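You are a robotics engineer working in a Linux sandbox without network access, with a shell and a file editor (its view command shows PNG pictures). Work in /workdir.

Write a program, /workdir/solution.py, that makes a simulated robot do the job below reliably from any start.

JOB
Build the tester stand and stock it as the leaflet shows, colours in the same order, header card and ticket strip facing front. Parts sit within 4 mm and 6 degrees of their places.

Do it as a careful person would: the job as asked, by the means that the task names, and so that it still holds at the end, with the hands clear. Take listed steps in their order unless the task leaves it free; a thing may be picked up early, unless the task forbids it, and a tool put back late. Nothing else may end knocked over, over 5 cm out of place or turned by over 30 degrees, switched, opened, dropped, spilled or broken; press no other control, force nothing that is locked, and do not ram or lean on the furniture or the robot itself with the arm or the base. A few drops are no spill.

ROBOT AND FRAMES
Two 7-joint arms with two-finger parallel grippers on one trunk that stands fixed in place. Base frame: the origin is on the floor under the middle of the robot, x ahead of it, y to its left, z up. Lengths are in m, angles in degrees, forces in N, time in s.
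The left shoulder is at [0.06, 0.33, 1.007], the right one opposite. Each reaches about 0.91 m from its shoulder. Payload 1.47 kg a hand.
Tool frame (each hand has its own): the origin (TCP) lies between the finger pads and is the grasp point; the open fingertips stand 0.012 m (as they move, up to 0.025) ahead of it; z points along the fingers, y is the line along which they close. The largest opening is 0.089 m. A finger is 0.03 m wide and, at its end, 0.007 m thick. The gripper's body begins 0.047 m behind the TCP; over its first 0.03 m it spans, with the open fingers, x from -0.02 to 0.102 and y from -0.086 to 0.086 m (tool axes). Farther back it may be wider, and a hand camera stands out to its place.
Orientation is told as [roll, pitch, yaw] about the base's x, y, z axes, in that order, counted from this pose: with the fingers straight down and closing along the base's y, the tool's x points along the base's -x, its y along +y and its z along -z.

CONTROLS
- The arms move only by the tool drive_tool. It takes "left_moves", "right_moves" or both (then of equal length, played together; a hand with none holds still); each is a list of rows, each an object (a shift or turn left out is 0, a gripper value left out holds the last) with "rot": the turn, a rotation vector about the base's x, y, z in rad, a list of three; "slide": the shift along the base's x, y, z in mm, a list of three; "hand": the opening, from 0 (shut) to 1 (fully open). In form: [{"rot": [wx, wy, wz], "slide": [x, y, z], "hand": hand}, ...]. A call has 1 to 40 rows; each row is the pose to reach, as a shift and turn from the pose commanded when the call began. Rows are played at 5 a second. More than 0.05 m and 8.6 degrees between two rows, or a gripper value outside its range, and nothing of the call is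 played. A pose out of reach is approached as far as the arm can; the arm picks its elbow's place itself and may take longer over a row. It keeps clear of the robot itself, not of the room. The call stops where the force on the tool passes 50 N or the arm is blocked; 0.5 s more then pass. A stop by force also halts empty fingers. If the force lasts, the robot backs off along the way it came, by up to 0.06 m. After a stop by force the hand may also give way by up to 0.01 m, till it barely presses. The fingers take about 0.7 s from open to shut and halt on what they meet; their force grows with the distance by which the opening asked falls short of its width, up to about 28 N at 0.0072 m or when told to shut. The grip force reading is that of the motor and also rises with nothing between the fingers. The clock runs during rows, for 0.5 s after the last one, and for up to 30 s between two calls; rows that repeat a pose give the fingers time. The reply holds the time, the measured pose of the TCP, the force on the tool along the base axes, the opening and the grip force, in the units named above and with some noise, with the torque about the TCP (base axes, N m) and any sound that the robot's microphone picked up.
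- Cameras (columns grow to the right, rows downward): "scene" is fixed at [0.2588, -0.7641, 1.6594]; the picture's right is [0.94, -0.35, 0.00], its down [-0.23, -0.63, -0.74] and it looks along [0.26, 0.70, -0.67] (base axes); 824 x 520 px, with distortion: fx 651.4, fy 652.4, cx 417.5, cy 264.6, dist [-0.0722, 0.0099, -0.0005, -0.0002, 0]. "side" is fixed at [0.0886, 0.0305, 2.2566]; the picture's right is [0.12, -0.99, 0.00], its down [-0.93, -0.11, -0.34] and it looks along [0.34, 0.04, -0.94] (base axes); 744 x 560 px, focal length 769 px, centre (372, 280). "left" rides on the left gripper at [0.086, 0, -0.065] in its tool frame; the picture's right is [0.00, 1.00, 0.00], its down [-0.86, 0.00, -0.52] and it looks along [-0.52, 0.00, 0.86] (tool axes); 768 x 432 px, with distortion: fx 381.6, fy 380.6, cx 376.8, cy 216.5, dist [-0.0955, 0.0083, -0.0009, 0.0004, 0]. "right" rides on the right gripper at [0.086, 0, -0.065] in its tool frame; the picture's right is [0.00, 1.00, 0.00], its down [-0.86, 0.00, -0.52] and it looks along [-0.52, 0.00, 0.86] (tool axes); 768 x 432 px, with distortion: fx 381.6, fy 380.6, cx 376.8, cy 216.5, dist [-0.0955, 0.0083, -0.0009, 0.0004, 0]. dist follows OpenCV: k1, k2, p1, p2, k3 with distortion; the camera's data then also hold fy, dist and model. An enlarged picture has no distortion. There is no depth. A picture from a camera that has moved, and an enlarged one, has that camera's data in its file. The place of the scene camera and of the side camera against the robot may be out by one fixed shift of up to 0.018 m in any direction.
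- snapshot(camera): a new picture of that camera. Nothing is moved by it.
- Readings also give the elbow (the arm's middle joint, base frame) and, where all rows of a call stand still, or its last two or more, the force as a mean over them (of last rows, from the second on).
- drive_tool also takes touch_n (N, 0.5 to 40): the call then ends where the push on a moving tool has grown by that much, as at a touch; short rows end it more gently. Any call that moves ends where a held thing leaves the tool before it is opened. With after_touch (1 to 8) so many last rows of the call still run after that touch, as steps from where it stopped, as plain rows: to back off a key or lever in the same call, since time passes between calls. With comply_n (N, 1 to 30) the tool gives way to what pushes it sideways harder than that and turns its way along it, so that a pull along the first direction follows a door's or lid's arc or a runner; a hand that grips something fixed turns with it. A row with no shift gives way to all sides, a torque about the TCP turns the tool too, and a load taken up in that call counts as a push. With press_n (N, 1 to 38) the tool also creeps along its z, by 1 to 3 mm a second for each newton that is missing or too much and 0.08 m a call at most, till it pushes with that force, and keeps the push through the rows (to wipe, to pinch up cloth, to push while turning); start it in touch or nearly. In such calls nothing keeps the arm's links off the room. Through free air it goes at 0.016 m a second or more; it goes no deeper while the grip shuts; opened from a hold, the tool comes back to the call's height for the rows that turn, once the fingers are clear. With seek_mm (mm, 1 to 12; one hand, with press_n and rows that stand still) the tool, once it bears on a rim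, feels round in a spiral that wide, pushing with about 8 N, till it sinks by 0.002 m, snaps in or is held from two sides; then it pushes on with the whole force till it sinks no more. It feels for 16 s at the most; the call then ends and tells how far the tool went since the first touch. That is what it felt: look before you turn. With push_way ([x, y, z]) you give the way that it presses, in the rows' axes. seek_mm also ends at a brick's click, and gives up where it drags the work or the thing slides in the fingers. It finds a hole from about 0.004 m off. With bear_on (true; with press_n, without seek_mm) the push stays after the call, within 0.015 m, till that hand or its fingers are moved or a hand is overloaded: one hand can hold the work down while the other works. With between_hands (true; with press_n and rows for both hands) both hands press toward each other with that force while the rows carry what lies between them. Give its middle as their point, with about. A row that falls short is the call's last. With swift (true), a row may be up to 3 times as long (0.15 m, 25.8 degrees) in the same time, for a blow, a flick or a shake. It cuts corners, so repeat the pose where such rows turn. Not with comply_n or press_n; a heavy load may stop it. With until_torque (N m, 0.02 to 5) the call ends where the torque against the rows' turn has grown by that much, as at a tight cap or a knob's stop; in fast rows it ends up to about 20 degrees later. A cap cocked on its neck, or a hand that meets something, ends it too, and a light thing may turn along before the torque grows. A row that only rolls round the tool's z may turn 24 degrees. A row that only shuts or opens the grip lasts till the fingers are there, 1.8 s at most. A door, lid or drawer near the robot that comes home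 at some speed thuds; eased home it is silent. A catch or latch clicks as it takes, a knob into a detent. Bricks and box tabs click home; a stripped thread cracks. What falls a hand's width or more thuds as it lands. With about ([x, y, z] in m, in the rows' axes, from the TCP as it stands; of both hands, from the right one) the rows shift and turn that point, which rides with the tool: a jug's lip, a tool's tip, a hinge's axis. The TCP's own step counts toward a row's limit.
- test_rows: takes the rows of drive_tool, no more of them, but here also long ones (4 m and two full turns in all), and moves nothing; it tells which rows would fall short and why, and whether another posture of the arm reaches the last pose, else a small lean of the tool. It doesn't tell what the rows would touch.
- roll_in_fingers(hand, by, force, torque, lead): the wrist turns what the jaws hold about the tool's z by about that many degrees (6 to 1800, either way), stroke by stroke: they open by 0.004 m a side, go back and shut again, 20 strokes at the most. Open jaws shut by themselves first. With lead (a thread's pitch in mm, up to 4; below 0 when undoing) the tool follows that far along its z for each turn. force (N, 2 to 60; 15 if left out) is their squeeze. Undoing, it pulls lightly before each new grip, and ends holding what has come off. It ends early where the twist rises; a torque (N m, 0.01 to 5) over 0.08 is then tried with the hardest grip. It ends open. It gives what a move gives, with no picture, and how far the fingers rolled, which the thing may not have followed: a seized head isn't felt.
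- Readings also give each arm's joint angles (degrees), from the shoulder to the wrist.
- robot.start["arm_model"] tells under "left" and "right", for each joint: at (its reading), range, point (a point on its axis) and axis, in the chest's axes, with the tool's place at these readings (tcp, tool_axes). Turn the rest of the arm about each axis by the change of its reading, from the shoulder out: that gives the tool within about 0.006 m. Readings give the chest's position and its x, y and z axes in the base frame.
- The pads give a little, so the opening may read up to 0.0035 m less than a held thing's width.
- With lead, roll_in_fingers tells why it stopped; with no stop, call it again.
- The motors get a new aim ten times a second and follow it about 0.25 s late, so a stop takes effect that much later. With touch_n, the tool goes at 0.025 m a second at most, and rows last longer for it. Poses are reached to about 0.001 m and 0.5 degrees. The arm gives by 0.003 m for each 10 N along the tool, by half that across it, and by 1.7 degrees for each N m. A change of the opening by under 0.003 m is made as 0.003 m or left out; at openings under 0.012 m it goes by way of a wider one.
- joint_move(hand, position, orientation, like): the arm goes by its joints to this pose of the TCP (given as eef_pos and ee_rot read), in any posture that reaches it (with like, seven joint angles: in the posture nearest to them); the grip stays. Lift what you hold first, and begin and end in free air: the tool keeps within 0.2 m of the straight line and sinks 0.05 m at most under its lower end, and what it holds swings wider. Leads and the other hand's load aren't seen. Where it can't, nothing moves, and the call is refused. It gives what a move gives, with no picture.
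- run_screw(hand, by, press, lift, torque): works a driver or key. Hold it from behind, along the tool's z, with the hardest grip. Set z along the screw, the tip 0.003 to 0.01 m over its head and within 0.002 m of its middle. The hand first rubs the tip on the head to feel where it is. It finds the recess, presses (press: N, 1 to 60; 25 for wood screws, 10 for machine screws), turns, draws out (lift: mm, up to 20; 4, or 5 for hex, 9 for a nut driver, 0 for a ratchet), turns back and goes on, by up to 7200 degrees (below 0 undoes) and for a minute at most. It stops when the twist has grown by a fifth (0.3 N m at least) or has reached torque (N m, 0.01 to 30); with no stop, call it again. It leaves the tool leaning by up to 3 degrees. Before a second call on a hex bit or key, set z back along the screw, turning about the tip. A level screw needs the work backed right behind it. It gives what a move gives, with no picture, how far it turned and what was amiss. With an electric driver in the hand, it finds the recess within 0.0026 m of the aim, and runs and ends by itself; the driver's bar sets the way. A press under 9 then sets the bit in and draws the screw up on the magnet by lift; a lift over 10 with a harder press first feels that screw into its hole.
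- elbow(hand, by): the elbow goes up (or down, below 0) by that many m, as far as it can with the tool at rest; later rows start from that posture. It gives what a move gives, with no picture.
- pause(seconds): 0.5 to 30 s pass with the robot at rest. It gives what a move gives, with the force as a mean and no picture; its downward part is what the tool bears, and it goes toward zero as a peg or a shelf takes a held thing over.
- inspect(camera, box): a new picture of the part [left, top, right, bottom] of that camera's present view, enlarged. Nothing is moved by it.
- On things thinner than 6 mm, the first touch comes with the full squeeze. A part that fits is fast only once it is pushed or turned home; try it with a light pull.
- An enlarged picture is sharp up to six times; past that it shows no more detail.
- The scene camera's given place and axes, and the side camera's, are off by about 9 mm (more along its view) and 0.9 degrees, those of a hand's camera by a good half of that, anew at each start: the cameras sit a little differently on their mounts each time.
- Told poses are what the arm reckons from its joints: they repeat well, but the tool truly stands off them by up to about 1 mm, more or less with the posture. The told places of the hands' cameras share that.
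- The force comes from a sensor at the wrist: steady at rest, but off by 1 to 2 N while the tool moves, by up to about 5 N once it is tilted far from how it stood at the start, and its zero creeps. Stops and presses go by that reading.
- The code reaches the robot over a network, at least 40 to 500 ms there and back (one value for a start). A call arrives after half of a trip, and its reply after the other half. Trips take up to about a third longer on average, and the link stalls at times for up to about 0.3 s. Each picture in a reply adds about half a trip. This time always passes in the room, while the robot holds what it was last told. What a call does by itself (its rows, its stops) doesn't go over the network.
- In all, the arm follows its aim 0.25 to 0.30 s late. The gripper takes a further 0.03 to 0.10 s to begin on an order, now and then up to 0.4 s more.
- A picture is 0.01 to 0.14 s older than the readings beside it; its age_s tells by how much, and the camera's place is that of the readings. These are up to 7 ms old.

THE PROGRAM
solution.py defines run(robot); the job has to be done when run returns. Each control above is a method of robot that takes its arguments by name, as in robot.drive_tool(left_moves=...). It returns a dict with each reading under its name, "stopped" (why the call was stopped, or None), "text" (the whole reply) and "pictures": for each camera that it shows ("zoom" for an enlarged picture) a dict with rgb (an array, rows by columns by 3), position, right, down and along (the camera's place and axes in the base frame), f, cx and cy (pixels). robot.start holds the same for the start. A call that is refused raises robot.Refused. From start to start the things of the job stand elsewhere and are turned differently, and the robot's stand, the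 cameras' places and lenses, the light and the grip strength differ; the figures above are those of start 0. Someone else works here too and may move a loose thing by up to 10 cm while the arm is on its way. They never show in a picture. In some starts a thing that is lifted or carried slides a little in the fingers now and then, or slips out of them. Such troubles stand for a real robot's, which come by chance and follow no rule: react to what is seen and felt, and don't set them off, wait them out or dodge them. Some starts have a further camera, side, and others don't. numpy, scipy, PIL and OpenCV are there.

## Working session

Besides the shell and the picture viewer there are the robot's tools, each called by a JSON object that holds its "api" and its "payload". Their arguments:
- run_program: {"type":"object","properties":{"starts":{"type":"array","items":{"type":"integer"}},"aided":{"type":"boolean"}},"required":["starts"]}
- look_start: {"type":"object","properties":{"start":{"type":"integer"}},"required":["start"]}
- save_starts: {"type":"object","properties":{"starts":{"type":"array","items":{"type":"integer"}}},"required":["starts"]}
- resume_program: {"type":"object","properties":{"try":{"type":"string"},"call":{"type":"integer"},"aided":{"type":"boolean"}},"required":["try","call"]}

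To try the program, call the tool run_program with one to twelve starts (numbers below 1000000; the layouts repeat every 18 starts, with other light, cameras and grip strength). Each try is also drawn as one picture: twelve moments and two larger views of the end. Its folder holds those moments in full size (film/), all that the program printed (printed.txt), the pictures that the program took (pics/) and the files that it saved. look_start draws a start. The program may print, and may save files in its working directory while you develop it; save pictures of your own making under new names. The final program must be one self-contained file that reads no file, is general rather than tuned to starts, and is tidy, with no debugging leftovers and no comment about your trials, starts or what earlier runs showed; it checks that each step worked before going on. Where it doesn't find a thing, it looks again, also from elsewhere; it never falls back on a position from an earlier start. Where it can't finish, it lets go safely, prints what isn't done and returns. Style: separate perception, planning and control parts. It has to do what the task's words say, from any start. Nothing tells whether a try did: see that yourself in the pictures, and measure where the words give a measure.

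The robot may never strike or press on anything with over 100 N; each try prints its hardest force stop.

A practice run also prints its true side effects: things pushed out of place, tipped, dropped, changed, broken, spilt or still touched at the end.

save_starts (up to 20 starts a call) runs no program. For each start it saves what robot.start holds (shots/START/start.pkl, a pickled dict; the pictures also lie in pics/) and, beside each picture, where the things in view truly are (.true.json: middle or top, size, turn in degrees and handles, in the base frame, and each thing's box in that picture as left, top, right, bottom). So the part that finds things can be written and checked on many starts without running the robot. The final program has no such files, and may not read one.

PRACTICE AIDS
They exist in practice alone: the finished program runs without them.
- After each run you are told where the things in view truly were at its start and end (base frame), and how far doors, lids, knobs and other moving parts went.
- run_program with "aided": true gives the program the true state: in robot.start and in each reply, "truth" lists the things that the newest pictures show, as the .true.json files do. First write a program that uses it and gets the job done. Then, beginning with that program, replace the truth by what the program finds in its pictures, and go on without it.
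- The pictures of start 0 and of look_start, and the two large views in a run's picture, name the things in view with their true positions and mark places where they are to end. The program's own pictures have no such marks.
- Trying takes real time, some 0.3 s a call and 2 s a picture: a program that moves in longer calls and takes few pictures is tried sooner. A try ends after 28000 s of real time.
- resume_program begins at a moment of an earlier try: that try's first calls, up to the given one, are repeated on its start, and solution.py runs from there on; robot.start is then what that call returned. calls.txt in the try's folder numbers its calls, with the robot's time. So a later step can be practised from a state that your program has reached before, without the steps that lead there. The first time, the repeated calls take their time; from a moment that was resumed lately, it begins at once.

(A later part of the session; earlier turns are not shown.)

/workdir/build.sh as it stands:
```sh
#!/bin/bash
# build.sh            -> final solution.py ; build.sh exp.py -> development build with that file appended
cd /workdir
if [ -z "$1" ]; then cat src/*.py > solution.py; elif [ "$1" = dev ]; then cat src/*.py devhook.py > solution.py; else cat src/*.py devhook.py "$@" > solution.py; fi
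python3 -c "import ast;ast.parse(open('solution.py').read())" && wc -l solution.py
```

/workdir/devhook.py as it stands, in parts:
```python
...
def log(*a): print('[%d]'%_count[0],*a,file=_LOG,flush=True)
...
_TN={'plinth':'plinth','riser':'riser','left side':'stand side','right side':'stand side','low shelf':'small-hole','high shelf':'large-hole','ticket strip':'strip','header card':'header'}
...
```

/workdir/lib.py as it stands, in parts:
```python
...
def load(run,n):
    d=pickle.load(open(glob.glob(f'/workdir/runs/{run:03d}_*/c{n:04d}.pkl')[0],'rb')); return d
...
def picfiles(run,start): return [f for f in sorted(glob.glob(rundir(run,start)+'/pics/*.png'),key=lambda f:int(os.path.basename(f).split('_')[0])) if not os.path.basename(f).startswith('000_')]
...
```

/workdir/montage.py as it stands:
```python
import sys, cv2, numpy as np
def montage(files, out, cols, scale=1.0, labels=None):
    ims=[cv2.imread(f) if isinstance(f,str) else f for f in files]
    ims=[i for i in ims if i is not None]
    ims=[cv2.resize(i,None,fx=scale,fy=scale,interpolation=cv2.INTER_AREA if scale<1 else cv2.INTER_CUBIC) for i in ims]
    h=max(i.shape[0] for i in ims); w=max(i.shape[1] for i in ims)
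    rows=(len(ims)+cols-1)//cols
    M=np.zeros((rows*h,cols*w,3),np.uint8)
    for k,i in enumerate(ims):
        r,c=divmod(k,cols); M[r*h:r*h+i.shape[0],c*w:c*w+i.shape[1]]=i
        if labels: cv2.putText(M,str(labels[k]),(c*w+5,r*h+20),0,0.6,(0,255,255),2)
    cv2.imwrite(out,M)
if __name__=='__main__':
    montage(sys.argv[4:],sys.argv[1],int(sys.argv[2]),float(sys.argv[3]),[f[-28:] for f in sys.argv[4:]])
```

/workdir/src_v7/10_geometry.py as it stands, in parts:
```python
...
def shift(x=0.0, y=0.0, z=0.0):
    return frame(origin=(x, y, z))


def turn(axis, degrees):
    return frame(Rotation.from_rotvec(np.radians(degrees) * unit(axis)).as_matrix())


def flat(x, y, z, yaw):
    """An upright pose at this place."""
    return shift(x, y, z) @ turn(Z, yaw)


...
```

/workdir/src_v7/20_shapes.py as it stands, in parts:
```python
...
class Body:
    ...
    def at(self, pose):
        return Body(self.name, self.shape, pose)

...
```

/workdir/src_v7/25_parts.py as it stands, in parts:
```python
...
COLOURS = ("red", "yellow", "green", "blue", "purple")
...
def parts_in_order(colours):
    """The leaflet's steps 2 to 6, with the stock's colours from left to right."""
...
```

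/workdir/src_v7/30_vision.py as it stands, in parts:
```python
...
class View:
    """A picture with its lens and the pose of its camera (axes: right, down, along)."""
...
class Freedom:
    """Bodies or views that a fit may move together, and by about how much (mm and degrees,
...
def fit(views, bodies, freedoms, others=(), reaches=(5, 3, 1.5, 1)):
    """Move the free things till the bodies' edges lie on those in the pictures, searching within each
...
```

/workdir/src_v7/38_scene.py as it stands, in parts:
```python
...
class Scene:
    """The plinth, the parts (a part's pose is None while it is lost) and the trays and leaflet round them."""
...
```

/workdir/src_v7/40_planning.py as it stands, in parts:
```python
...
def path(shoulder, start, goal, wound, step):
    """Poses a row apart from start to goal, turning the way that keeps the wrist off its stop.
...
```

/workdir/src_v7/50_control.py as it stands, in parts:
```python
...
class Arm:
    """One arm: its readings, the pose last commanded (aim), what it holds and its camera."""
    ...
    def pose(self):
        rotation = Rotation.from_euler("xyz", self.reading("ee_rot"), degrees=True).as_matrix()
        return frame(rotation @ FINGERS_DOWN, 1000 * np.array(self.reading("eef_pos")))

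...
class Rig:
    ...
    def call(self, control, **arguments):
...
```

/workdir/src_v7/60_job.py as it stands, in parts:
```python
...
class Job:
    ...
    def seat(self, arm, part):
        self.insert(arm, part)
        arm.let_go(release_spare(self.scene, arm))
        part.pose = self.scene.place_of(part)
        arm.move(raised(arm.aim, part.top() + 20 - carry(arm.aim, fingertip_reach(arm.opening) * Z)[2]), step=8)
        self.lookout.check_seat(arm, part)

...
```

```bash
cd /workdir && cat exp.py; cat mk.sh; cat src/40_planning.py; cat runs/037_start633948/printed.txt
```

```text
# experiment: let chosen parts fall once early in the carry, to practise the rescue
_MODE='MODE'
_drop={}
_call2=Rig.call
def _dropping_call(self,control,**kw):
    arm=_drop.get('arm')
    if arm is not None and control=='drive_tool' and arm.side+'_moves' in kw and arm.held is not None:
        k=_drop.pop('row'); _drop.pop('arm'); rows=kw[arm.side+'_moves'][:k+3]; name=arm.held.name
        rows=[dict(r,**({'hand':min(1,(arm.opening+10)/FULL_OPENING)} if i>=k else {})) for i,r in enumerate(rows)]
        arm.note_hold(None); _call2(self,control,**{arm.side+'_moves':rows}); arm.aim=arm.pose
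        log('DROPPED',name,'row',k)
        raise Trouble('dropped on purpose')
    return _call2(self,control,**kw)
Rig.call=_dropping_call
def _build(self):
    scene=self.scene; seed=int(abs(self.rig.readings['left_eef_pos'][0]*1e4+self.rig.readings['right_eef_pos'][1]*1e5))+SEED
    rng=np.random.default_rng(seed); pick=self.pick; seen=set()
    def dropping(part):
        arm=pick(part)
        if part.name not in seen and rng.random()<(0.35 if part.shape.barrels else 0.7): _drop.update(arm=arm,row=int(rng.integers(1,3)))
        seen.add(part.name)
        return arm
    self.pick=dropping
    self.persist(self.lookout.survey); self.persist(self.feel_level, scene.plinth); self.persist(self.bring_plinth, scene.plinth)
    for part in scene.parts:
        name=part.name
        if any(scene.named(n) not in scene.built for n,_ in part.anchors) or 'bottle' in name and scene.named('riser') not in scene.built: continue
        try: self.persist(lambda:self.install(part),part)
        except Trouble:
            log('GAVE UP',name)
            if self.rig.holder(): self.persist(lambda:self.set_down(self.rig.holder()))
        if name=='riser': self.persist(self.draw_tray)
    self.mend()
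Job.build=_build
#!/bin/bash
# mk.sh mode seed
sed "s/'MODE'/'$1'/; s/SEED/${2:-0}/" exp.py > /tmp/exp_now.py; ./build.sh /tmp/exp_now.py
# ======================================================================================
# Planning: reach, paths and grasps
# ======================================================================================

FINGERS_DOWN = np.diag([-1.0, 1.0, -1.0])
FULL_OPENING = 88.8
CAMERA_PLACE = np.array([86.0, 0.0, -65.0])
SIGHT_ANGLE = 25.0
EASY_STRETCH, FULL_STRETCH = 620.0, 641.0
FULL_WINDING = 164.0
MARGIN = 15.0
LIFT, STRAIGHT_IN = 26.0, 40.0
CRUISE = 105.0
PAD_MIDDLE = 16.0
MOST_LEAN = 50.0
STAND_OFF = shift(z=-75)


def tool_pose(place, yaw, pitch=0.0, roll=0.0):
    """Fingers down, turned by yaw; pitch swings the fingertips away from the camera's side."""
    return flat(*place, yaw) @ turn(Y, -pitch) @ turn(X, roll) @ frame(FINGERS_DOWN)


def lean_of(tool):
    """How far the fingers are from pointing straight down."""
    return 180 - tilt_of(tool)


def raised(tool, by):
    """The tool's pose moved up within the plane of its fingers."""
    closing = tool[:3, 1]
    return shift(*by * unit(Z - closing[2] * closing)) @ tool


def swing_and_yaw(pose):
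    """The tool's orientation as a yaw followed by a tilt (a rotation vector)."""
    up = -pose[:3, 2]
    swing = unit(np.cross(Z, up)) * np.arccos(np.clip(up[2], -1, 1))
    return swing, yaw_of(Rotation.from_rotvec(-swing).as_matrix() @ pose[:3, :3] @ FINGERS_DOWN)


def bearing(shoulder, place):
    return np.degrees(np.arctan2(place[1] - shoulder[1], place[0] - shoulder[0]))


def winding(shoulder, pose):
    """About the angle of the arm's last joint at this pose."""
    return wrap(swing_and_yaw(pose)[1] - bearing(shoulder, pose[:3, 3] - 247 * pose[:3, 2]) - 180)


def stretch(shoulder, pose):
    """Distance from the shoulder to the wrist's centre at this pose; the arm is straight at 649."""
    to_flange = pose[:3, 3] - 247 * pose[:3, 2] - shoulder
    along = to_flange @ pose[:3, 2]
    return np.hypot(along, np.linalg.norm(to_flange - along * pose[:3, 2]) - 76)


def path(shoulder, start, goal, wound, step):
    """Poses a row apart from start to goal, turning the way that keeps the wrist off its stop.
    Also returns how far the wrist is then wound."""
    (swing, yaw), (goal_swing, goal_yaw) = swing_and_yaw(start), swing_and_yaw(goal)
    goal_wound = winding(shoulder, goal)
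    if abs(wound + wrap(goal_wound - wound)) < 190:
        goal_wound = wound + wrap(goal_wound - wound)
    sweep = bearing(shoulder, goal[:3, 3]) - bearing(shoulder, start[:3, 3]) + goal_wound - wound
    sweep += wrap(goal_yaw - yaw - sweep)
    turning = abs(sweep) + np.degrees(np.linalg.norm(goal_swing - swing))
    count = int(max(1, np.ceil(distance(start, goal) / step), np.ceil(turning / 8.0)))
    poses = []
    for share in np.arange(1, count + 1) / count:
        tilt = Rotation.from_rotvec(swing + share * (goal_swing - swing)).as_matrix()
        rotation = tilt @ turn(Z, yaw + share * sweep)[:3, :3] @ FINGERS_DOWN
        poses.append(frame(rotation, start[:3, 3] + share * (goal[:3, 3] - start[:3, 3])))
    return poses, goal_wound


def vantage(shoulder, target, yaw, lean, away):
    """A tool pose whose camera looks at the target from this far, leaning so much from the
    vertical; swung round the target toward the shoulder as far as the arm's reach needs."""
    pose = tool_pose((0, 0, 0), yaw, lean - SIGHT_ANGLE) @ shift(*-CAMERA_PLACE)
    pose = shift(*target) @ pose @ turn(Y, -SIGHT_ANGLE) @ shift(z=-away) @ turn(Y, SIGHT_ANGLE)
    axis = unit(np.cross(Z, shoulder - target))
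    for _ in range(30):
        if stretch(shoulder, pose) < EASY_STRETCH:
            break
        pose = twisted(pose, 0, np.radians(1.5) * axis, np.asarray(target, float))
    return pose


Trouble: the blue bottle slipped out of the fingers.
Trouble: the blue bottle does not sit in its place.
Trouble: the ticket strip did not go in.
Trouble: the ticket strip did not go in.
Trouble: the ticket strip did not go in.
Trouble: the right arm fell short.
Trouble: the right arm fell short.
Trouble: the right arm fell short.
Trouble: the ticket strip was missed.
Trouble: the ticket strip was missed.
Stopping: 8 attempts in a row have failed.
Not done: ticket strip, header card.
```

```bash
cd /workdir && cat > exp3.py <<'E'

# experiment: after a slip, watch where the part goes
_check=Arm.check_hold
def _watching(self,stopped=None):
    part=self.held
    try: _check(self,stopped)
    except Trouble:
        log('SLIP',part.name,'stopped',stopped,'hand',self.pose[:3,3].round(),'foot',part.pose[:3,3].round())
        key=_TN.get(part.name) or part.name.replace(' bottle',' tester').replace(' balm',' lip')
        for k in range(8):
            r=self.rig.call('snapshot',camera='scene')
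            log('   at t',r.get('t'),[(t['centre'],t['tilt']) for t in _truth.get('now',[]) if key in t['name']])
        raise
Arm.check_hold=_watching
E
./build.sh exp3.py
```

```text
2620 solution.py
```

{"api": "run_program", "payload": {"starts": [769665,633948], "aided": true}}

```text
start 769665: the program ran to its end; ended at 871 s after 491 calls; force stops 0; side effects: none; picture: runs/038_start769665/film.png
truly, at the start (base frame, m): stand plinth middle [0.569, 0.09, 0.749], turned 175.0 degrees; stand side middle [0.744, 0.414, 0.8], turned -89.0 degrees; stand side middle [0.746, 0.282, 0.8], turned -89.0 degrees; riser block middle [0.439, 0.319, 0.756], turned 74.0 degrees; small-hole shelf middle [0.619, 0.346, 0.763], turned -89.0 degrees; large-hole shelf middle [0.691, 0.347, 0.763], turned -89.0 degrees; header card middle [0.782, 0.348, 0.784], turned -89.0 degrees; ticket strip middle [0.576, -0.225, 0.76], turned -90.0 degrees; red tester bottle middle [0.696, -0.273, 0.789], turned -90.0 degrees; red lip balm middle [0.634, -0.177, 0.78], turned -90.0 degrees; yellow tester bottle middle [0.696, -0.129, 0.789], turned -90.0 degrees; yellow lip balm middle [0.572, -0.319, 0.778], turned 35.0 degrees; green tester bottle middle [0.696, -0.321, 0.789], turned -90.0 degrees; green lip balm middle [0.593, -0.381, 0.774], turned -50.0 degrees; blue tester bottle middle [0.644, -0.373, 0.783], turned 99.0 degrees; blue lip balm middle [0.595, -0.119, 0.778], turned -155.0 degrees
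truly, at the end (base frame, m): stand plinth middle [0.399, 0.04, 0.749], turned -91.0 degrees; stand side middle [0.408, 0.143, 0.802], turned -1.0 degrees; stand side middle [0.404, -0.061, 0.802], turned -1.0 degrees; riser block middle [0.422, 0.04, 0.768], turned 89.0 degrees; small-hole shelf middle [0.375, 0.041, 0.787], turned -91.0 degrees; large-hole shelf middle [0.422, 0.041, 0.821], turned -91.0 degrees; header card middle [0.455, 0.04, 0.866], turned -91.0 degrees; ticket strip middle [0.34, 0.041, 0.764], turned -91.0 degrees; red tester bottle middle [0.422, 0.113, 0.828], turned -39.0 degrees; red lip balm middle [0.376, 0.113, 0.792], turned -57.0 degrees; yellow tester bottle middle [0.422, 0.076, 0.828], turned -56.0 degrees; yellow lip balm middle [0.375, 0.077, 0.792], turned 78.0 degrees; green tester bottle middle [0.422, 0.041, 0.828], turned -36.0 degrees; green lip balm middle [0.375, 0.041, 0.792], turned 10.0 degrees; blue tester bottle middle [0.421, 0.005, 0.828], turned 145.0 degrees; blue lip balm middle [0.373, 0.005, 0.792], turned -124.0 degrees
The stand is built and stocked.

start 633948: the program ran to its end; ended at 979 s after 511 calls; force stops 0; side effects: none; picture: runs/038_start633948/film.png
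truly, at the start (base frame, m): stand plinth middle [0.571, 0.157, 0.749], turned -147.0 degrees; stand side middle [0.732, 0.518, 0.8], turned -90.0 degrees; stand side middle [0.732, 0.386, 0.8], turned -90.0 degrees; riser block middle [0.54, 0.452, 0.76], turned -90.0 degrees; small-hole shelf middle [0.606, 0.452, 0.763], turned -90.0 degrees; large-hole shelf middle [0.678, 0.452, 0.763], turned -90.0 degrees; header card middle [0.769, 0.452, 0.784], turned -90.0 degrees; ticket strip middle [0.576, -0.125, 0.76], turned -90.0 degrees; red tester bottle middle [0.696, -0.173, 0.789], turned -90.0 degrees; red lip balm middle [0.561, -0.238, 0.778], turned 7.0 degrees; yellow tester bottle middle [0.696, -0.029, 0.789], turned -90.0 degrees; yellow lip balm middle [0.634, -0.221, 0.78], turned -90.0 degrees; green tester bottle middle [0.696, -0.125, 0.789], turned -141.0 degrees; green lip balm middle [0.634, -0.029, 0.78], turned -90.0 degrees; blue tester bottle middle [0.696, -0.077, 0.789], turned -90.0 degrees; blue lip balm middle [0.66, -0.284, 0.774], turned 162.0 degrees
truly, at the end (base frame, m): stand plinth middle [0.4, 0.089, 0.749], turned -91.0 degrees; stand side middle [0.408, 0.192, 0.802], turned -1.0 degrees; stand side middle [0.406, -0.012, 0.802], turned -1.0 degrees; riser block middle [0.423, 0.09, 0.768], turned -91.0 degrees; small-hole shelf middle [0.376, 0.091, 0.787], turned -91.0 degrees; large-hole shelf middle [0.423, 0.09, 0.821], turned -90.0 degrees; header card middle [0.456, 0.089, 0.866], turned -91.0 degrees; ticket strip middle [0.341, 0.09, 0.764], turned -91.0 degrees; red tester bottle middle [0.423, 0.162, 0.828], turned -57.0 degrees; red lip balm middle [0.378, 0.163, 0.792], turned 55.0 degrees; yellow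 tester bottle middle [0.423, 0.125, 0.828], turned -56.0 degrees; yellow lip balm middle [0.376, 0.127, 0.792], turned -50.0 degrees; green tester bottle middle [0.424, 0.09, 0.828], turned -106.0 degrees; green lip balm middle [0.375, 0.091, 0.792], turned -71.0 degrees; blue tester bottle middle [0.423, 0.054, 0.828], turned -59.0 degrees; blue lip balm middle [0.374, 0.055, 0.792], turned -146.0 degrees
Trouble: the low shelf slipped out of the fingers.
The stand is built and stocked.
```

```bash
cd /workdir && python3 - <<'E'
import glob,json,os
d='runs/037_start633948/'
calls=[l.split() for l in open(d+'calls.txt')]
pics=sorted(glob.glob(d+'pics/*.png'),key=lambda f:int(os.path.basename(f).split('_')[0]))
pics=[p for p in pics if not os.path.basename(p).startswith('000')]
pc=[c for c in calls if c[3] in('snapshot','inspect')]
print(len(pics),len(pc))
for p,c in zip(pics,pc):
    j=json.load(open(p[:-4]+'.json'))
    if 360<float(c[1])<560: print(c[0],c[1],os.path.basename(p)[:-4],[round(x,2) for x in j['position']],end=' | ')
E
```

```text
242 242
179 371.6 214_right [0.68, 0.0, 0.96] | 183 377.5 218_right [0.68, 0.0, 0.9] | 187 385.5 222_right [0.42, 0.1, 1.04] | 188 386.0 223_zoom [0.69, 0.29, 1.02] | 191 391.1 226_right [0.42, 0.1, 0.99] | 192 391.5 228_zoom [0.69, 0.29, 1.02] | 198 404.4 234_right [0.42, 0.1, 0.98] | 199 404.8 235_zoom [0.69, 0.29, 1.02] | 202 409.9 238_right [0.74, -0.0, 0.96] | 206 416.0 243_right [0.74, -0.0, 0.91] | 213 434.9 250_right [0.65, -0.21, 1.07] | 215 439.7 253_right [0.78, -0.06, 1.09] | 217 444.4 255_right [0.58, 0.02, 1.07] | 220 455.4 258_right [0.73, 0.0, 0.96] | 224 461.5 262_right [0.74, -0.0, 0.91] | 228 468.7 267_right [0.42, 0.13, 1.06] | 229 469.1 268_zoom [0.64, 0.31, 0.98] | 232 474.7 271_right [0.42, 0.13, 0.99] |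 233 475.2 272_zoom [0.64, 0.31, 0.98] | 240 489.5 280_right [0.42, 0.13, 0.98] | 241 489.9 281_zoom [0.64, 0.31, 0.98] | 245 505.8 285_left [0.29, 0.01, 1.07] | 247 510.3 287_left [0.52, -0.05, 1.07] | 249 515.0 289_left [0.46, 0.18, 1.07] | 252 527.3 293_right [0.75, -0.06, 0.96] | 256 533.4 297_right [0.75, -0.06, 0.91] | 260 540.8 301_right [0.42, 0.17, 1.06] | 261 541.2 302_zoom [0.64, 0.34, 0.98] | 264 546.9 305_right [0.42, 0.17, 0.99] | 265 547.3 306_zoom [0.64, 0.34, 0.98] | 270 559.0 312_right [0.42, 0.17, 0.98] | 271 559.4 313_zoom [0.64, 0.34, 0.98] | 
```

View /workdir/runs/037_start633948/film.png

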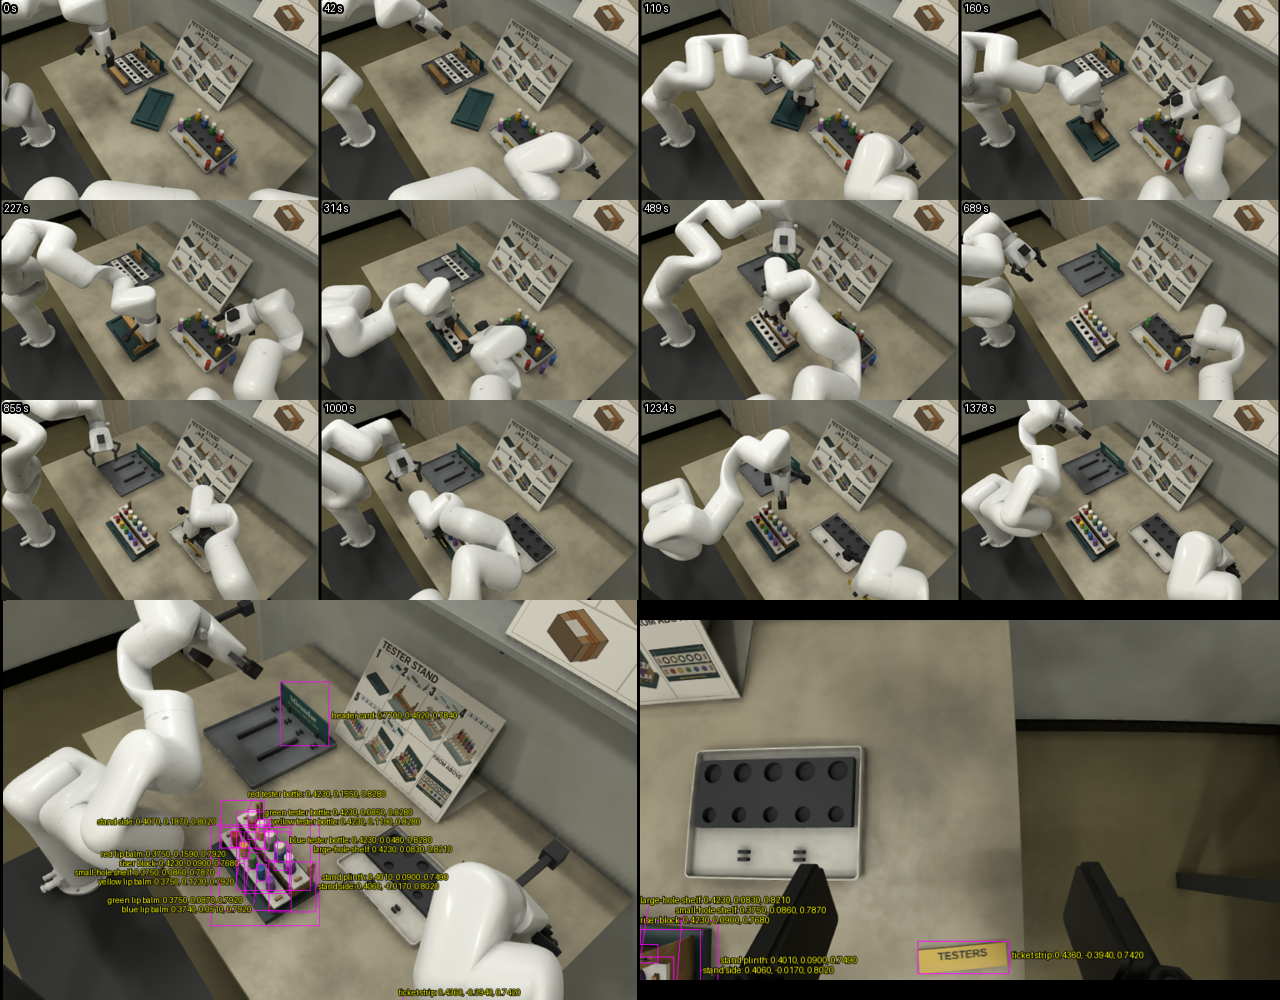

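```bash
cd /workdir && awk '$1>=184 && $1<243' runs/037_start633948/calls.txt | tr '\n' ';'; python3 - <<'E'
import cv2,numpy as np
from montage import montage
d='runs/037_start633948/pics/'
N=['223_zoom','228_zoom','235_zoom','268_zoom','272_zoom','281_zoom']
ims=[cv2.imread(d+n+'.png') for n in N]
ims=[cv2.resize(i,None,fx=430/i.shape[0],fy=430/i.shape[0],interpolation=cv2.INTER_AREA) for i in ims]
montage(ims,'view/a.png',3,1.0,[int(n[:3]) for n in N])
E
```

```text
184 379.2 s drive_tool;185 381.2 s drive_tool;186 385.1 s drive_tool;187 385.5 s snapshot;188 386.0 s inspect;189 387.9 s drive_tool;190 390.8 s drive_tool;191 391.1 s snapshot;192 391.5 s inspect;193 393.0 s drive_tool;194 394.4 s drive_tool;195 400.8 s drive_tool;196 402.1 s drive_tool;197 404.1 s drive_tool;198 404.4 s snapshot;199 404.8 s inspect;200 408.2 s drive_tool;201 409.6 s drive_tool;202 409.9 s snapshot;203 411.4 s drive_tool;204 413.6 s drive_tool;205 415.7 s drive_tool;206 416.0 s snapshot;207 417.5 s drive_tool;208 419.6 s drive_tool;209 423.9 s drive_tool;210 426.3 s drive_tool;211 430.0 s drive_tool;212 434.6 s drive_tool;213 434.9 s snapshot;214 439.4 s drive_tool;215 439.7 s snapshot;216 444.1 s drive_tool;217 444.4 s snapshot;218 450.8 s drive_tool;219 455.1 s drive_tool;220 455.4 s snapshot;221 457.0 s drive_tool;222 459.2 s drive_tool;223 461.2 s drive_tool;224 461.5 s snapshot;225 463.0 s drive_tool;226 465.1 s drive_tool;227 468.4 s drive_tool;228 468.7 s snapshot;229 469.1 s inspect;230 471.1 s drive_tool;231 474.4 s drive_tool;232 474.7 s snapshot;233 475.2 s inspect;234 476.7 s drive_tool;235 478.1 s drive_tool;236 479.6 s drive_tool;237 486.0 s drive_tool;238 487.2 s drive_tool;239 489.2 s drive_tool;240 489.5 s snapshot;241 489.9 s inspect;242 494.7 s drive_tool;
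```

View /workdir/view/a.png

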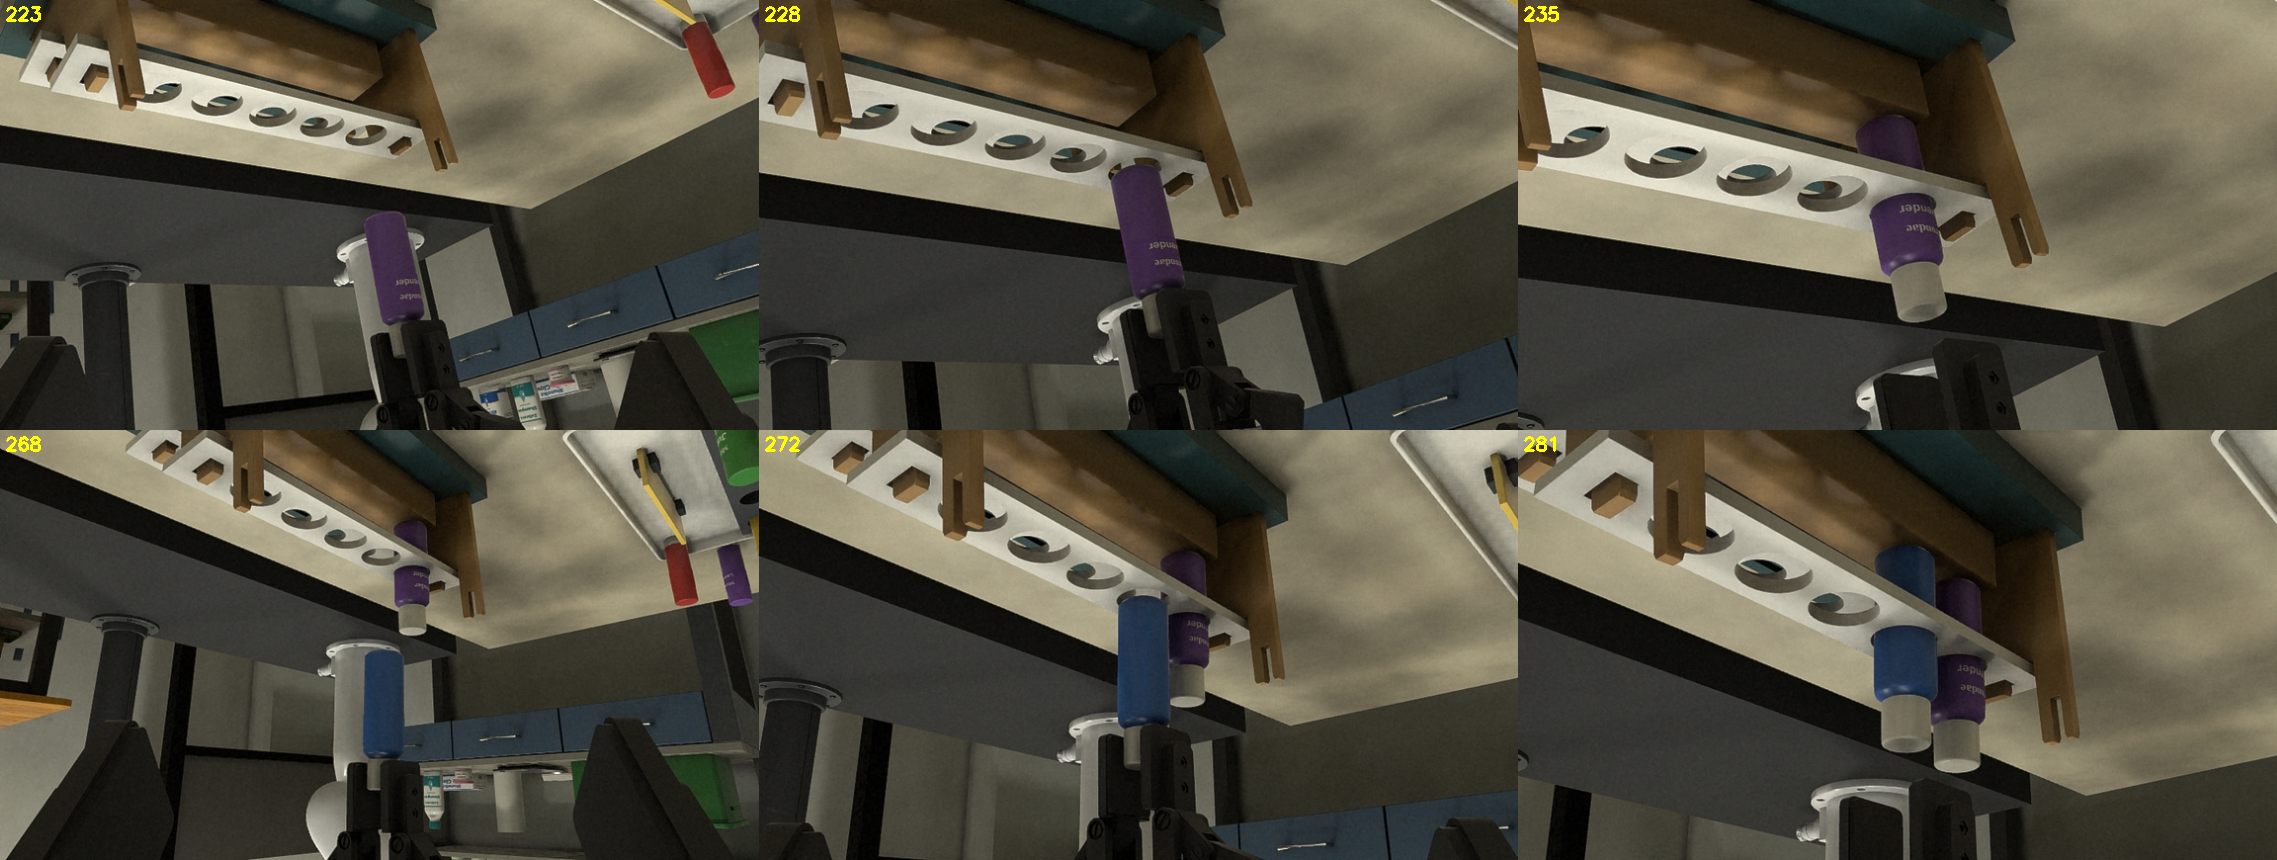

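```bash
cd /workdir && cat src/30_vision.py; cat runs/037_start633948/pics/281_zoom.json | head -50 | tr -d '\n '
```

```text
# ======================================================================================
# Perception: pictures, edges and the fitting of poses
# ======================================================================================

# In the plane of log(R/G) and log(B/G): hue and its width in degrees, faintest and clear chroma.
HUES = {
    "teal": (178, 22, 0.05, 0.16), "wood": (-60, 8, 0.2, 0.34), "gold": (-79, 7, 0.35, 0.55),
    "red": (-7, 14, 0.2, 0.45), "yellow": (-82, 7, 0.45, 0.8), "green": (-131, 14, 0.2, 0.45),
    "blue": (132, 16, 0.18, 0.38), "purple": (62, 16, 0.18, 0.38),
}
DEPTH_STEP = 3


class View:
    """A picture with its lens and the pose of its camera (axes: right, down, along)."""

    def __init__(self, picture, correction=np.eye(4), white=None):
        axes = np.stack([picture["right"], picture["down"], picture["along"]], 1)
        self.told = frame(Rotation.from_matrix(axes).as_matrix(), 1000 * np.asarray(picture["position"]))
        self.pose = self.told @ correction
        self.rgb = np.asarray(picture["rgb"])[..., :3].astype(np.float32)
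        self.size = np.array(self.rgb.shape[1::-1])
        self.focal = np.array([picture["f"], picture.get("fy") or picture["f"]])
        self.centre = np.array([picture["cx"], picture["cy"]]) - 0.5
        self.dist = np.zeros(5) if picture.get("dist") is None else np.asarray(picture["dist"], float)
        self.white = white_of(self.rgb) if white is None else white
        self.blockers = []
        self._masks, self._depths = {}, {}

    @property
    def eye(self):
        return self.pose[:3, 3]

    def project(self, points):
        """Pixels of base-frame points; far outside the picture for those out of the lens's field."""
        local = (np.asarray(points, float) - self.eye) @ self.pose[:3, :3]
        depth = np.maximum(local[..., 2], 1e-3)
        x, y = local[..., 0] / depth, local[..., 1] / depth
        k1, k2, p1, p2, k3 = self.dist
        r2 = np.minimum(x * x + y * y, 2.6)
        gain = 1 + r2 * (k1 + r2 * (k2 + r2 * k3))
        bent = np.stack([x * gain + 2 * p1 * x * y + p2 * (r2 + 2 * x * x),
                         y * gain + 2 * p2 * x * y + p1 * (r2 + 2 * y * y)], -1)
        return np.clip(bent * self.focal + self.centre, -9000, 9000)

    def rays(self, pixels):
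        lens = np.array([[self.focal[0], 0, self.centre[0]], [0, self.focal[1], self.centre[1]], [0, 0, 1]])
        ideal = cv2.undistortPoints(np.asarray(pixels, float).reshape(-1, 1, 2), lens, self.dist)[:, 0]
        return np.c_[ideal, np.ones(len(ideal))] @ self.pose[:3, :3].T

    def on_level(self, pixels, z):
        """Where the sight lines of these pixels meet the level z."""
        rays = self.rays(pixels)
        return self.eye + rays * ((z - self.eye[2]) / np.minimum(rays[:, 2:], -1e-3))

    def scale_at(self, points):
        """Pixels per mm at these points."""
        return self.focal[0] / np.linalg.norm(points - self.eye, axis=-1)

    def within(self, pixels, border=0):
        return ((pixels >= border) & (pixels <= self.size - 1 - border)).all(-1)

    @cached_property
    def _tones(self):
        level = np.log(cv2.GaussianBlur(self.rgb, (0, 0), 0.7) / self.white.astype(np.float32) + 0.02)
        red, blue = level[..., 0] - level[..., 1], level[..., 2] - level[..., 1]
        return np.array([np.degrees(np.arctan2(blue, red)), np.hypot(red, blue), np.exp(level.mean(2))], np.float16)

    def mask(self, colour):
        """How surely each pixel shows this colour (0 to 1). The last three masks are kept."""
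        if colour not in self._masks:
            hue, chroma, light = self._tones.astype(np.float32)
            if colour == "white":
                found = ramp(chroma, 0.10, 0.05) * ramp(light, 0.5, 0.8)
            else:
                middle, width, faint, clear = HUES[colour]
                found = ramp(np.abs(wrap(hue - middle)), 1.5 * width, width) * ramp(chroma, faint, clear)
                found *= ramp(light, 0.06, 0.11)
            self._masks = {**dict(list(self._masks.items())[-2:]), colour: found.astype(np.float16)}
        return self._masks[colour]

    @cached_property
    def _sights(self):
        pixels = np.stack(np.meshgrid(*(np.arange(0, n, DEPTH_STEP) + (DEPTH_STEP - 1) / 2 for n in self.size)), -1)
        return unit(self.rays(pixels)).reshape(*pixels.shape[:2], 3)

    def depth_of(self, body):
        """The distance to the body at every few pixels."""
        key = body.shape, body.pose.tobytes(), self.pose.tobytes()
        if self._depths.get(body.name, [None])[0] != key:
            margin = 2.0 if body in self.blockers else 0.5
            lengths = free_lengths(self.eye, self._sights.reshape(-1, 3), [body], margin)
            self._depths[body.name] = key, lengths.reshape(self._sights.shape[:2]).astype(np.float32)
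        return self._depths[body.name][1]

    def depth_map(self, bodies, struck=()):
        """At each pixel, the distance to the nearest of the hands and these bodies; 0 on those struck out."""
        coarse = np.min([self.depth_of(body) for body in self.blockers + list(bodies)], 0)
        for body in struck:
            coarse[np.isfinite(self.depth_of(body))] = 0
        return coarse.astype(np.float16).repeat(DEPTH_STEP, 0).repeat(DEPTH_STEP, 1)[:self.size[1], :self.size[0]]


def white_of(rgb):
    """The colour of white things in a picture that shows some."""
    pixels = rgb[::3, ::3].reshape(-1, 3)
    light = pixels.sum(1)
    return np.median(pixels[light >= np.percentile(light, 99.3)], 0)


def alike(colour, other):
    return colour == other or (colour in HUES and other in HUES and abs(wrap(HUES[colour][0] - HUES[other][0])) < 30)


def ramp(values, none, full):
    return np.clip((values - none) / (full - none), 0, 1)


def sample(image, pixels):
    """Bilinear values of an image at an array of pixels (rows x columns x 2)."""
    parts = [cv2.remap(image, part.astype(np.float32), None, cv2.INTER_LINEAR, borderMode=cv2.BORDER_REPLICATE)
             for part in np.array_split(pixels, len(pixels) // 30000 + 1)]
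    return np.concatenate(parts)


def visible_edges(view, body, others):
    """The body's edge points that this view shows: (points, outward normals in the picture, cues)."""
    eye = carry(inverse(body.pose), view.eye)
    point, tangent, face, wall, cue, rim = body.shape.edges_seen_from(eye).transpose(1, 0, 2)
    sight = unit(eye - point)
    facing, walling = (sight * face).sum(1), (sight * wall).sum(1)
    is_rim = rim[:, 0] > 0
    keep = np.where(is_rim, facing > 0.1, facing * walling < 0)
    rotation = body.pose[:3, :3]
    world = carry(body.pose, point)
    pixels = view.project(world)
    along = unit(view.project(world + 0.1 * tangent @ rotation.T) - pixels)
    normal = along[:, ::-1] * (1, -1)
    outward = np.where(is_rim[:, None], wall, face + wall)
    normal *= np.sign(((view.project(world + 0.1 * outward @ rotation.T) - pixels) * normal).sum(1))[:, None]
    wall_width = ((view.project(world - rim * face @ rotation.T) - pixels) * normal).sum(1)
    keep &= ~(is_rim & (walling > 0) & (wall_width > 0.6) & (wall_width < 2.5))
    keep &= view.within(pixels, 4) & (np.abs((sight * tangent).sum(1)) < 0.97)
    keep[keep] = unhidden(view.eye, world[keep], [body], -0.7)
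    keep[keep] = unhidden(view.eye, world[keep], [other for other in others + view.blockers if other.name != body.name])
    return world[keep], normal[keep], cue[keep]


def find_edges(view, points, normals, cues, reach):
    """How many pixels along its normal each edge point is seen from where it is expected
    (NaN where no edge with the right cue lies within reach, given in mm)."""
    scale = view.scale_at(points)[:, None]
    stride = np.maximum(1, scale / 2.5)
    reach = np.maximum(2, reach * scale / stride)
    steps = np.arange(-np.ceil(reach.max()) - 4, np.ceil(reach.max()) + 4.1, 0.5)
    normals = (normals * stride)[:, None]
    lines = view.project(points)[:, None] + steps[None, :, None] * normals
    across = normals[..., ::-1] * (1, -1)
    profiles = sum(sample(view.rgb, lines + side * across) for side in (-1, 0, 1)) / 3
    level = np.einsum("nsc,nc->ns", np.log(profiles + 8), cues)
    drop = -gaussian_filter1d(level, 2.2, axis=1, order=1) * 5.5
    peak = (drop >= np.roll(drop, 1, 1)) & (drop > np.roll(drop, -1, 1)) & (drop > 0.09) & (np.abs(steps) <= reach)
    merit = np.where(peak, np.sqrt(np.abs(drop)) / (1 + (steps / reach) ** 2), 0)
    best, rows = merit.argmax(1), np.arange(len(points))
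    best = np.clip(best, 6, len(steps) - 7)

    # The cue picks the edge; its exact place is the steepest change of the plain colours.
    change = unit(profiles[rows, best + 3] - profiles[rows, best - 3])
    slope = gaussian_filter1d(np.einsum("nsc,nc->ns", profiles, change), 1.6, axis=1, order=1)
    near = best[:, None] + np.arange(-3, 4)
    top = near[rows, slope[rows[:, None], near].argmax(1)]
    before, here, after = (slope[rows, top + k] for k in (-1, 0, 1))
    fraction = np.clip(0.5 * (before - after) / np.minimum(before - 2 * here + after, -1e-6), -1, 1)
    return np.where(merit.max(1) > 0, (steps[top] + 0.5 * fraction) * stride[:, 0], np.nan)


class Freedom:
    """Bodies or views that a fit may move together, and by about how much (mm and degrees,
    along and about the axes of the anchor; without one, of each thing's own pose)."""

    def __init__(self, things, slide=(0, 0, 0), rotate=(0, 0, 0), anchor=None):
        self.things, self.anchor = list(things), anchor
        self.spread = np.r_[np.broadcast_to(slide, 3), np.radians(np.broadcast_to(rotate, 3))]
        self.moved = np.zeros(6)

    def axes_of(self, thing):
        return thing.pose if self.anchor is None else self.anchor

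    def columns(self, thing, points, gradient):
        axes = self.axes_of(thing)
        lever = np.cross(points - axes[:3, 3], gradient)
        return np.c_[gradient @ axes[:3, :3], lever @ axes[:3, :3]] * self.spread

    def move(self, step):
        self.moved += step
        step = step * self.spread
        for thing in self.things:
            axes = self.axes_of(thing)
            thing.pose = twisted(thing.pose, axes[:3, :3] @ step[:3], axes[:3, :3] @ step[3:], axes[:3, 3])


class Match:
    """Edge points of a body, and the lines in a view on which they were seen."""

    def __init__(self, view, body, others, reach):
        self.view, self.body = view, body
        points, self.normals, cues = visible_edges(view, body, others)
        self.local, self.scale = carry(inverse(body.pose), points), view.scale_at(points)
        self.seen = self.place_of(points) + (find_edges(view, points, self.normals, cues, reach) if len(points) else 0)
        self.noise = np.hypot(0.5, 0.15 * self.scale)

    def place_of(self, points):
        return (self.view.project(points) * self.normals).sum(1)

    def errors(self):
        return np.nan_to_num(self.seen - self.place_of(carry(self.body.pose, self.local)), nan=1e3)

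    def equations(self, freedoms, tolerance):
        """Weighted rows and errors for one step of a fit; errors beyond the tolerance (mm) count little."""
        points, errors = carry(self.body.pose, self.local), self.errors()
        gradient = np.stack([self.place_of(points + 0.01 * axis) for axis in (X, Y, Z)], 1)
        gradient = 100 * (gradient - self.place_of(points)[:, None])
        rows = np.zeros((len(points), len(freedoms), 6))
        for k, freedom in enumerate(freedoms):
            for thing, sign in ((self.body, 1), (self.view, -1)):
                if thing in freedom.things:
                    rows[:, k] += freedom.columns(thing, points, sign * gradient)
        weight = 0.4 / self.noise / (1 + (errors / np.maximum(tolerance * self.scale, 1.2 * self.noise)) ** 2)
        return rows.reshape(len(points), 6 * len(freedoms)) * weight[:, None], errors * weight


def fit(views, bodies, freedoms, others=(), reaches=(5, 3, 1.5, 1)):
    """Move the free things till the bodies' edges lie on those in the pictures, searching within each
    of the reaches (mm) in turn. Returns for each body's name the share of its visible edge points that match."""
    everything = list(bodies) + [other for other in others if other.name not in {body.name for body in bodies}]
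    for reach in reaches:
        matches = [Match(view, body, everything, reach) for view, body in itertools.product(views, bodies)]
        matches = [match for match in matches if len(match.local)]
        for tolerance in np.array([0.6, 0.3, 0.2]) * reach:
            matrix, pull = np.eye(6 * len(freedoms)), -np.concatenate([freedom.moved for freedom in freedoms])
            for match in matches:
                rows, errors = match.equations(freedoms, tolerance)
                matrix, pull = matrix + rows.T @ rows, pull + rows.T @ errors
            for freedom, step in zip(freedoms, np.linalg.solve(matrix, pull).reshape(-1, 6)):
                freedom.move(step)
    hits = {body.name: [np.zeros(12)] for body in bodies}
    for match in matches:
        hits[match.body.name].append(np.abs(match.errors()) < 2 * match.noise)
    return {name: np.concatenate(found).mean() for name, found in hits.items()}


{"position":[0.6366,0.3057,0.9845],"right":[0.7663,-0.6424,0.0039],"down":[-0.2102,-0.2449,0.9465],"along":[-0.6071,-0.7261,-0.3227],"f":889.0,"cx":393.0,"cy":330.7,"age_s":0.036}
```

```bash
cd /workdir && cat > t60.py <<'E'
from lib import *
import json
d='runs/037_start633948/'
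calls=[l.split() for l in open(d+'calls.txt')]
pics=picfiles(37,633948); pc=[c for c in calls if c[3] in('snapshot','inspect')]
def racked(sc,lean):
    out=[sc.plinth]
    for p in sc.parts[:5]:
        pose=p.seat
        if 'side' in p.name: pose=p.seat@turn(Y,lean)
        if 'shelf' in p.name: pose=shift(np.tan(np.radians(lean))*(p.seat[2,3]-6))@p.seat
        out.append(p.at(sc.plinth.pose@pose))
    return out
sc=Scene(); sc.parts=parts_in_order(COLOURS); sc.plinth.pose=flat(401,90,740,-90.5)
for p,c in zip(pics,pc):
    if 'zoom' not in p or not 330<float(c[1])<620: continue
    j=json.load(open(p[:-4]+'.json')); j['rgb']=cv2.imread(p)[...,::-1]
    res=[]
    for lean in (-5.7,0,2.8,5.7):
        v=View(j); B=racked(sc,lean)
        sh=fit([v],B,[Freedom([v],6,1)],(),(12,7,4,2,1))
        res.append('%4.1f: '%lean+' '.join('%.2f'%x for x in sh.values()))
    print(c[0],c[1],os.path.basename(p)[:3],' | '.join(res))
E
python3 t60.py
```

```text
165 344.9 198 -5.7: 0.29 0.47 0.06 0.07 0.14 0.18 |  0.0: 0.53 0.00 0.26 0.65 0.35 0.15 |  2.8: 0.68 0.56 0.48 0.68 0.30 0.05 |  5.7: 0.90 0.71 0.58 0.86 0.47 0.04
169 350.4 203 -5.7: 0.32 0.47 0.05 0.09 0.28 0.15 |  0.0: 0.46 0.45 0.19 0.62 0.33 0.17 |  2.8: 0.78 0.52 0.31 0.65 0.08 0.09 |  5.7: 0.91 0.84 0.49 0.67 0.53 0.06
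175 358.7 209 -5.7: 0.18 0.58 0.10 0.09 0.22 0.35 |  0.0: 0.56 0.55 0.15 0.13 0.31 0.49 |  2.8: 0.58 0.58 0.29 0.57 0.31 0.64 |  5.7: 0.86 0.53 0.44 0.74 0.51 0.69
188 386.0 223 -5.7: 0.05 0.02 0.12 0.05 0.50 0.43 |  0.0: 0.33 0.02 0.21 0.20 0.28 0.83 |  2.8: 0.29 0.26 0.38 0.24 0.60 0.79 |  5.7: 0.53 0.10 0.70 0.64 0.34 0.82
192 391.5 228 -5.7: 0.00 0.49 0.18 0.02 0.00 0.49 |  0.0: 0.09 0.05 0.20 0.22 0.00 0.71 |  2.8: 0.03 0.24 0.28 0.22 0.00 0.72 |  5.7: 0.23 0.10 0.72 0.45 0.00 0.74
199 404.8 235 -5.7: 0.00 0.05 0.08 0.11 0.00 0.73 |  0.0: 0.00 0.00 0.17 0.03 0.00 0.73 |  2.8: 0.00 0.02 0.27 0.09 0.00 0.74 |  5.7: 0.23 0.10 0.76 0.61 0.00 0.74
229 469.1 268 -5.7: 0.48 0.02 0.14 0.09 0.22 0.74 |  0.0: 0.51 0.05 0.26 0.18 0.55 0.75 |  2.8: 0.54 0.03 0.44 0.23 0.39 0.73 |  5.7: 0.70 0.07 0.77 0.52 0.50 0.73
233 475.2 272 -5.7: 0.46 0.51 0.16 0.02 0.30 0.10 |  0.0: 0.50 0.00 0.24 0.16 0.55 0.66 |  2.8: 0.51 0.17 0.38 0.15 0.33 0.63 |  5.7: 0.68 0.07 0.80 0.54 0.41 0.64
241 489.9 281 -5.7: 0.46 0.03 0.14 0.07 0.00 0.66 |  0.0: 0.53 0.05 0.23 0.16 0.00 0.64 |  2.8: 0.56 0.05 0.51 0.29 0.00 0.58 |  5.7: 0.68 0.12 0.80 0.48 0.28 0.67
261 541.2 302 -5.7: 0.58 0.10 0.19 0.04 0.29 0.64 |  0.0: 0.56 0.15 0.27 0.18 0.37 0.65 |  2.8: 0.70 0.05 0.53 0.48 0.35 0.62 |  5.7: 0.68 0.10 0.74 0.58 0.65 0.69
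265 547.3 306 -5.7: 0.59 0.00 0.14 0.12 0.60 0.52 |  0.0: 0.52 0.15 0.22 0.17 0.13 0.56 |  2.8: 0.68 0.05 0.54 0.42 0.31 0.52 |  5.7: 0.63 0.10 0.75 0.54 0.67 0.60
271 559.4 313 -5.7: 0.57 0.03 0.14 0.11 0.62 0.53 |  0.0: 0.54 0.03 0.21 0.14 0.09 0.55 |  2.8: 0.62 0.08 0.55 0.36 0.31 0.56 |  5.7: 0.63 0.10 0.78 0.55 0.49 0.61
283 578.3 325 -5.7: 0.64 0.03 0.17 0.07 0.62 0.54 |  0.0: 0.52 0.08 0.34 0.26 0.09 0.54 |  2.8: 0.67 0.03 0.76 0.46 0.32 0.54 |  5.7: 0.69 0.05 0.70 0.62 0.69 0.59
287 584.4 329 -5.7: 0.59 0.12 0.09 0.19 0.62 0.28 |  0.0: 0.62 0.10 0.55 0.29 0.02 0.42 |  2.8: 0.69 0.08 0.72 0.46 0.24 0.46 |  5.7: 0.67 0.12 0.69 0.67 0.61 0.47
294 598.0 337 -5.7: 0.54 0.05 0.11 0.15 0.35 0.27 |  0.0: 0.59 0.10 0.56 0.22 0.02 0.41 |  2.8: 0.66 0.10 0.72 0.37 0.24 0.46 |  5.7: 0.63 0.00 0.76 0.47 0.64 0.50
```

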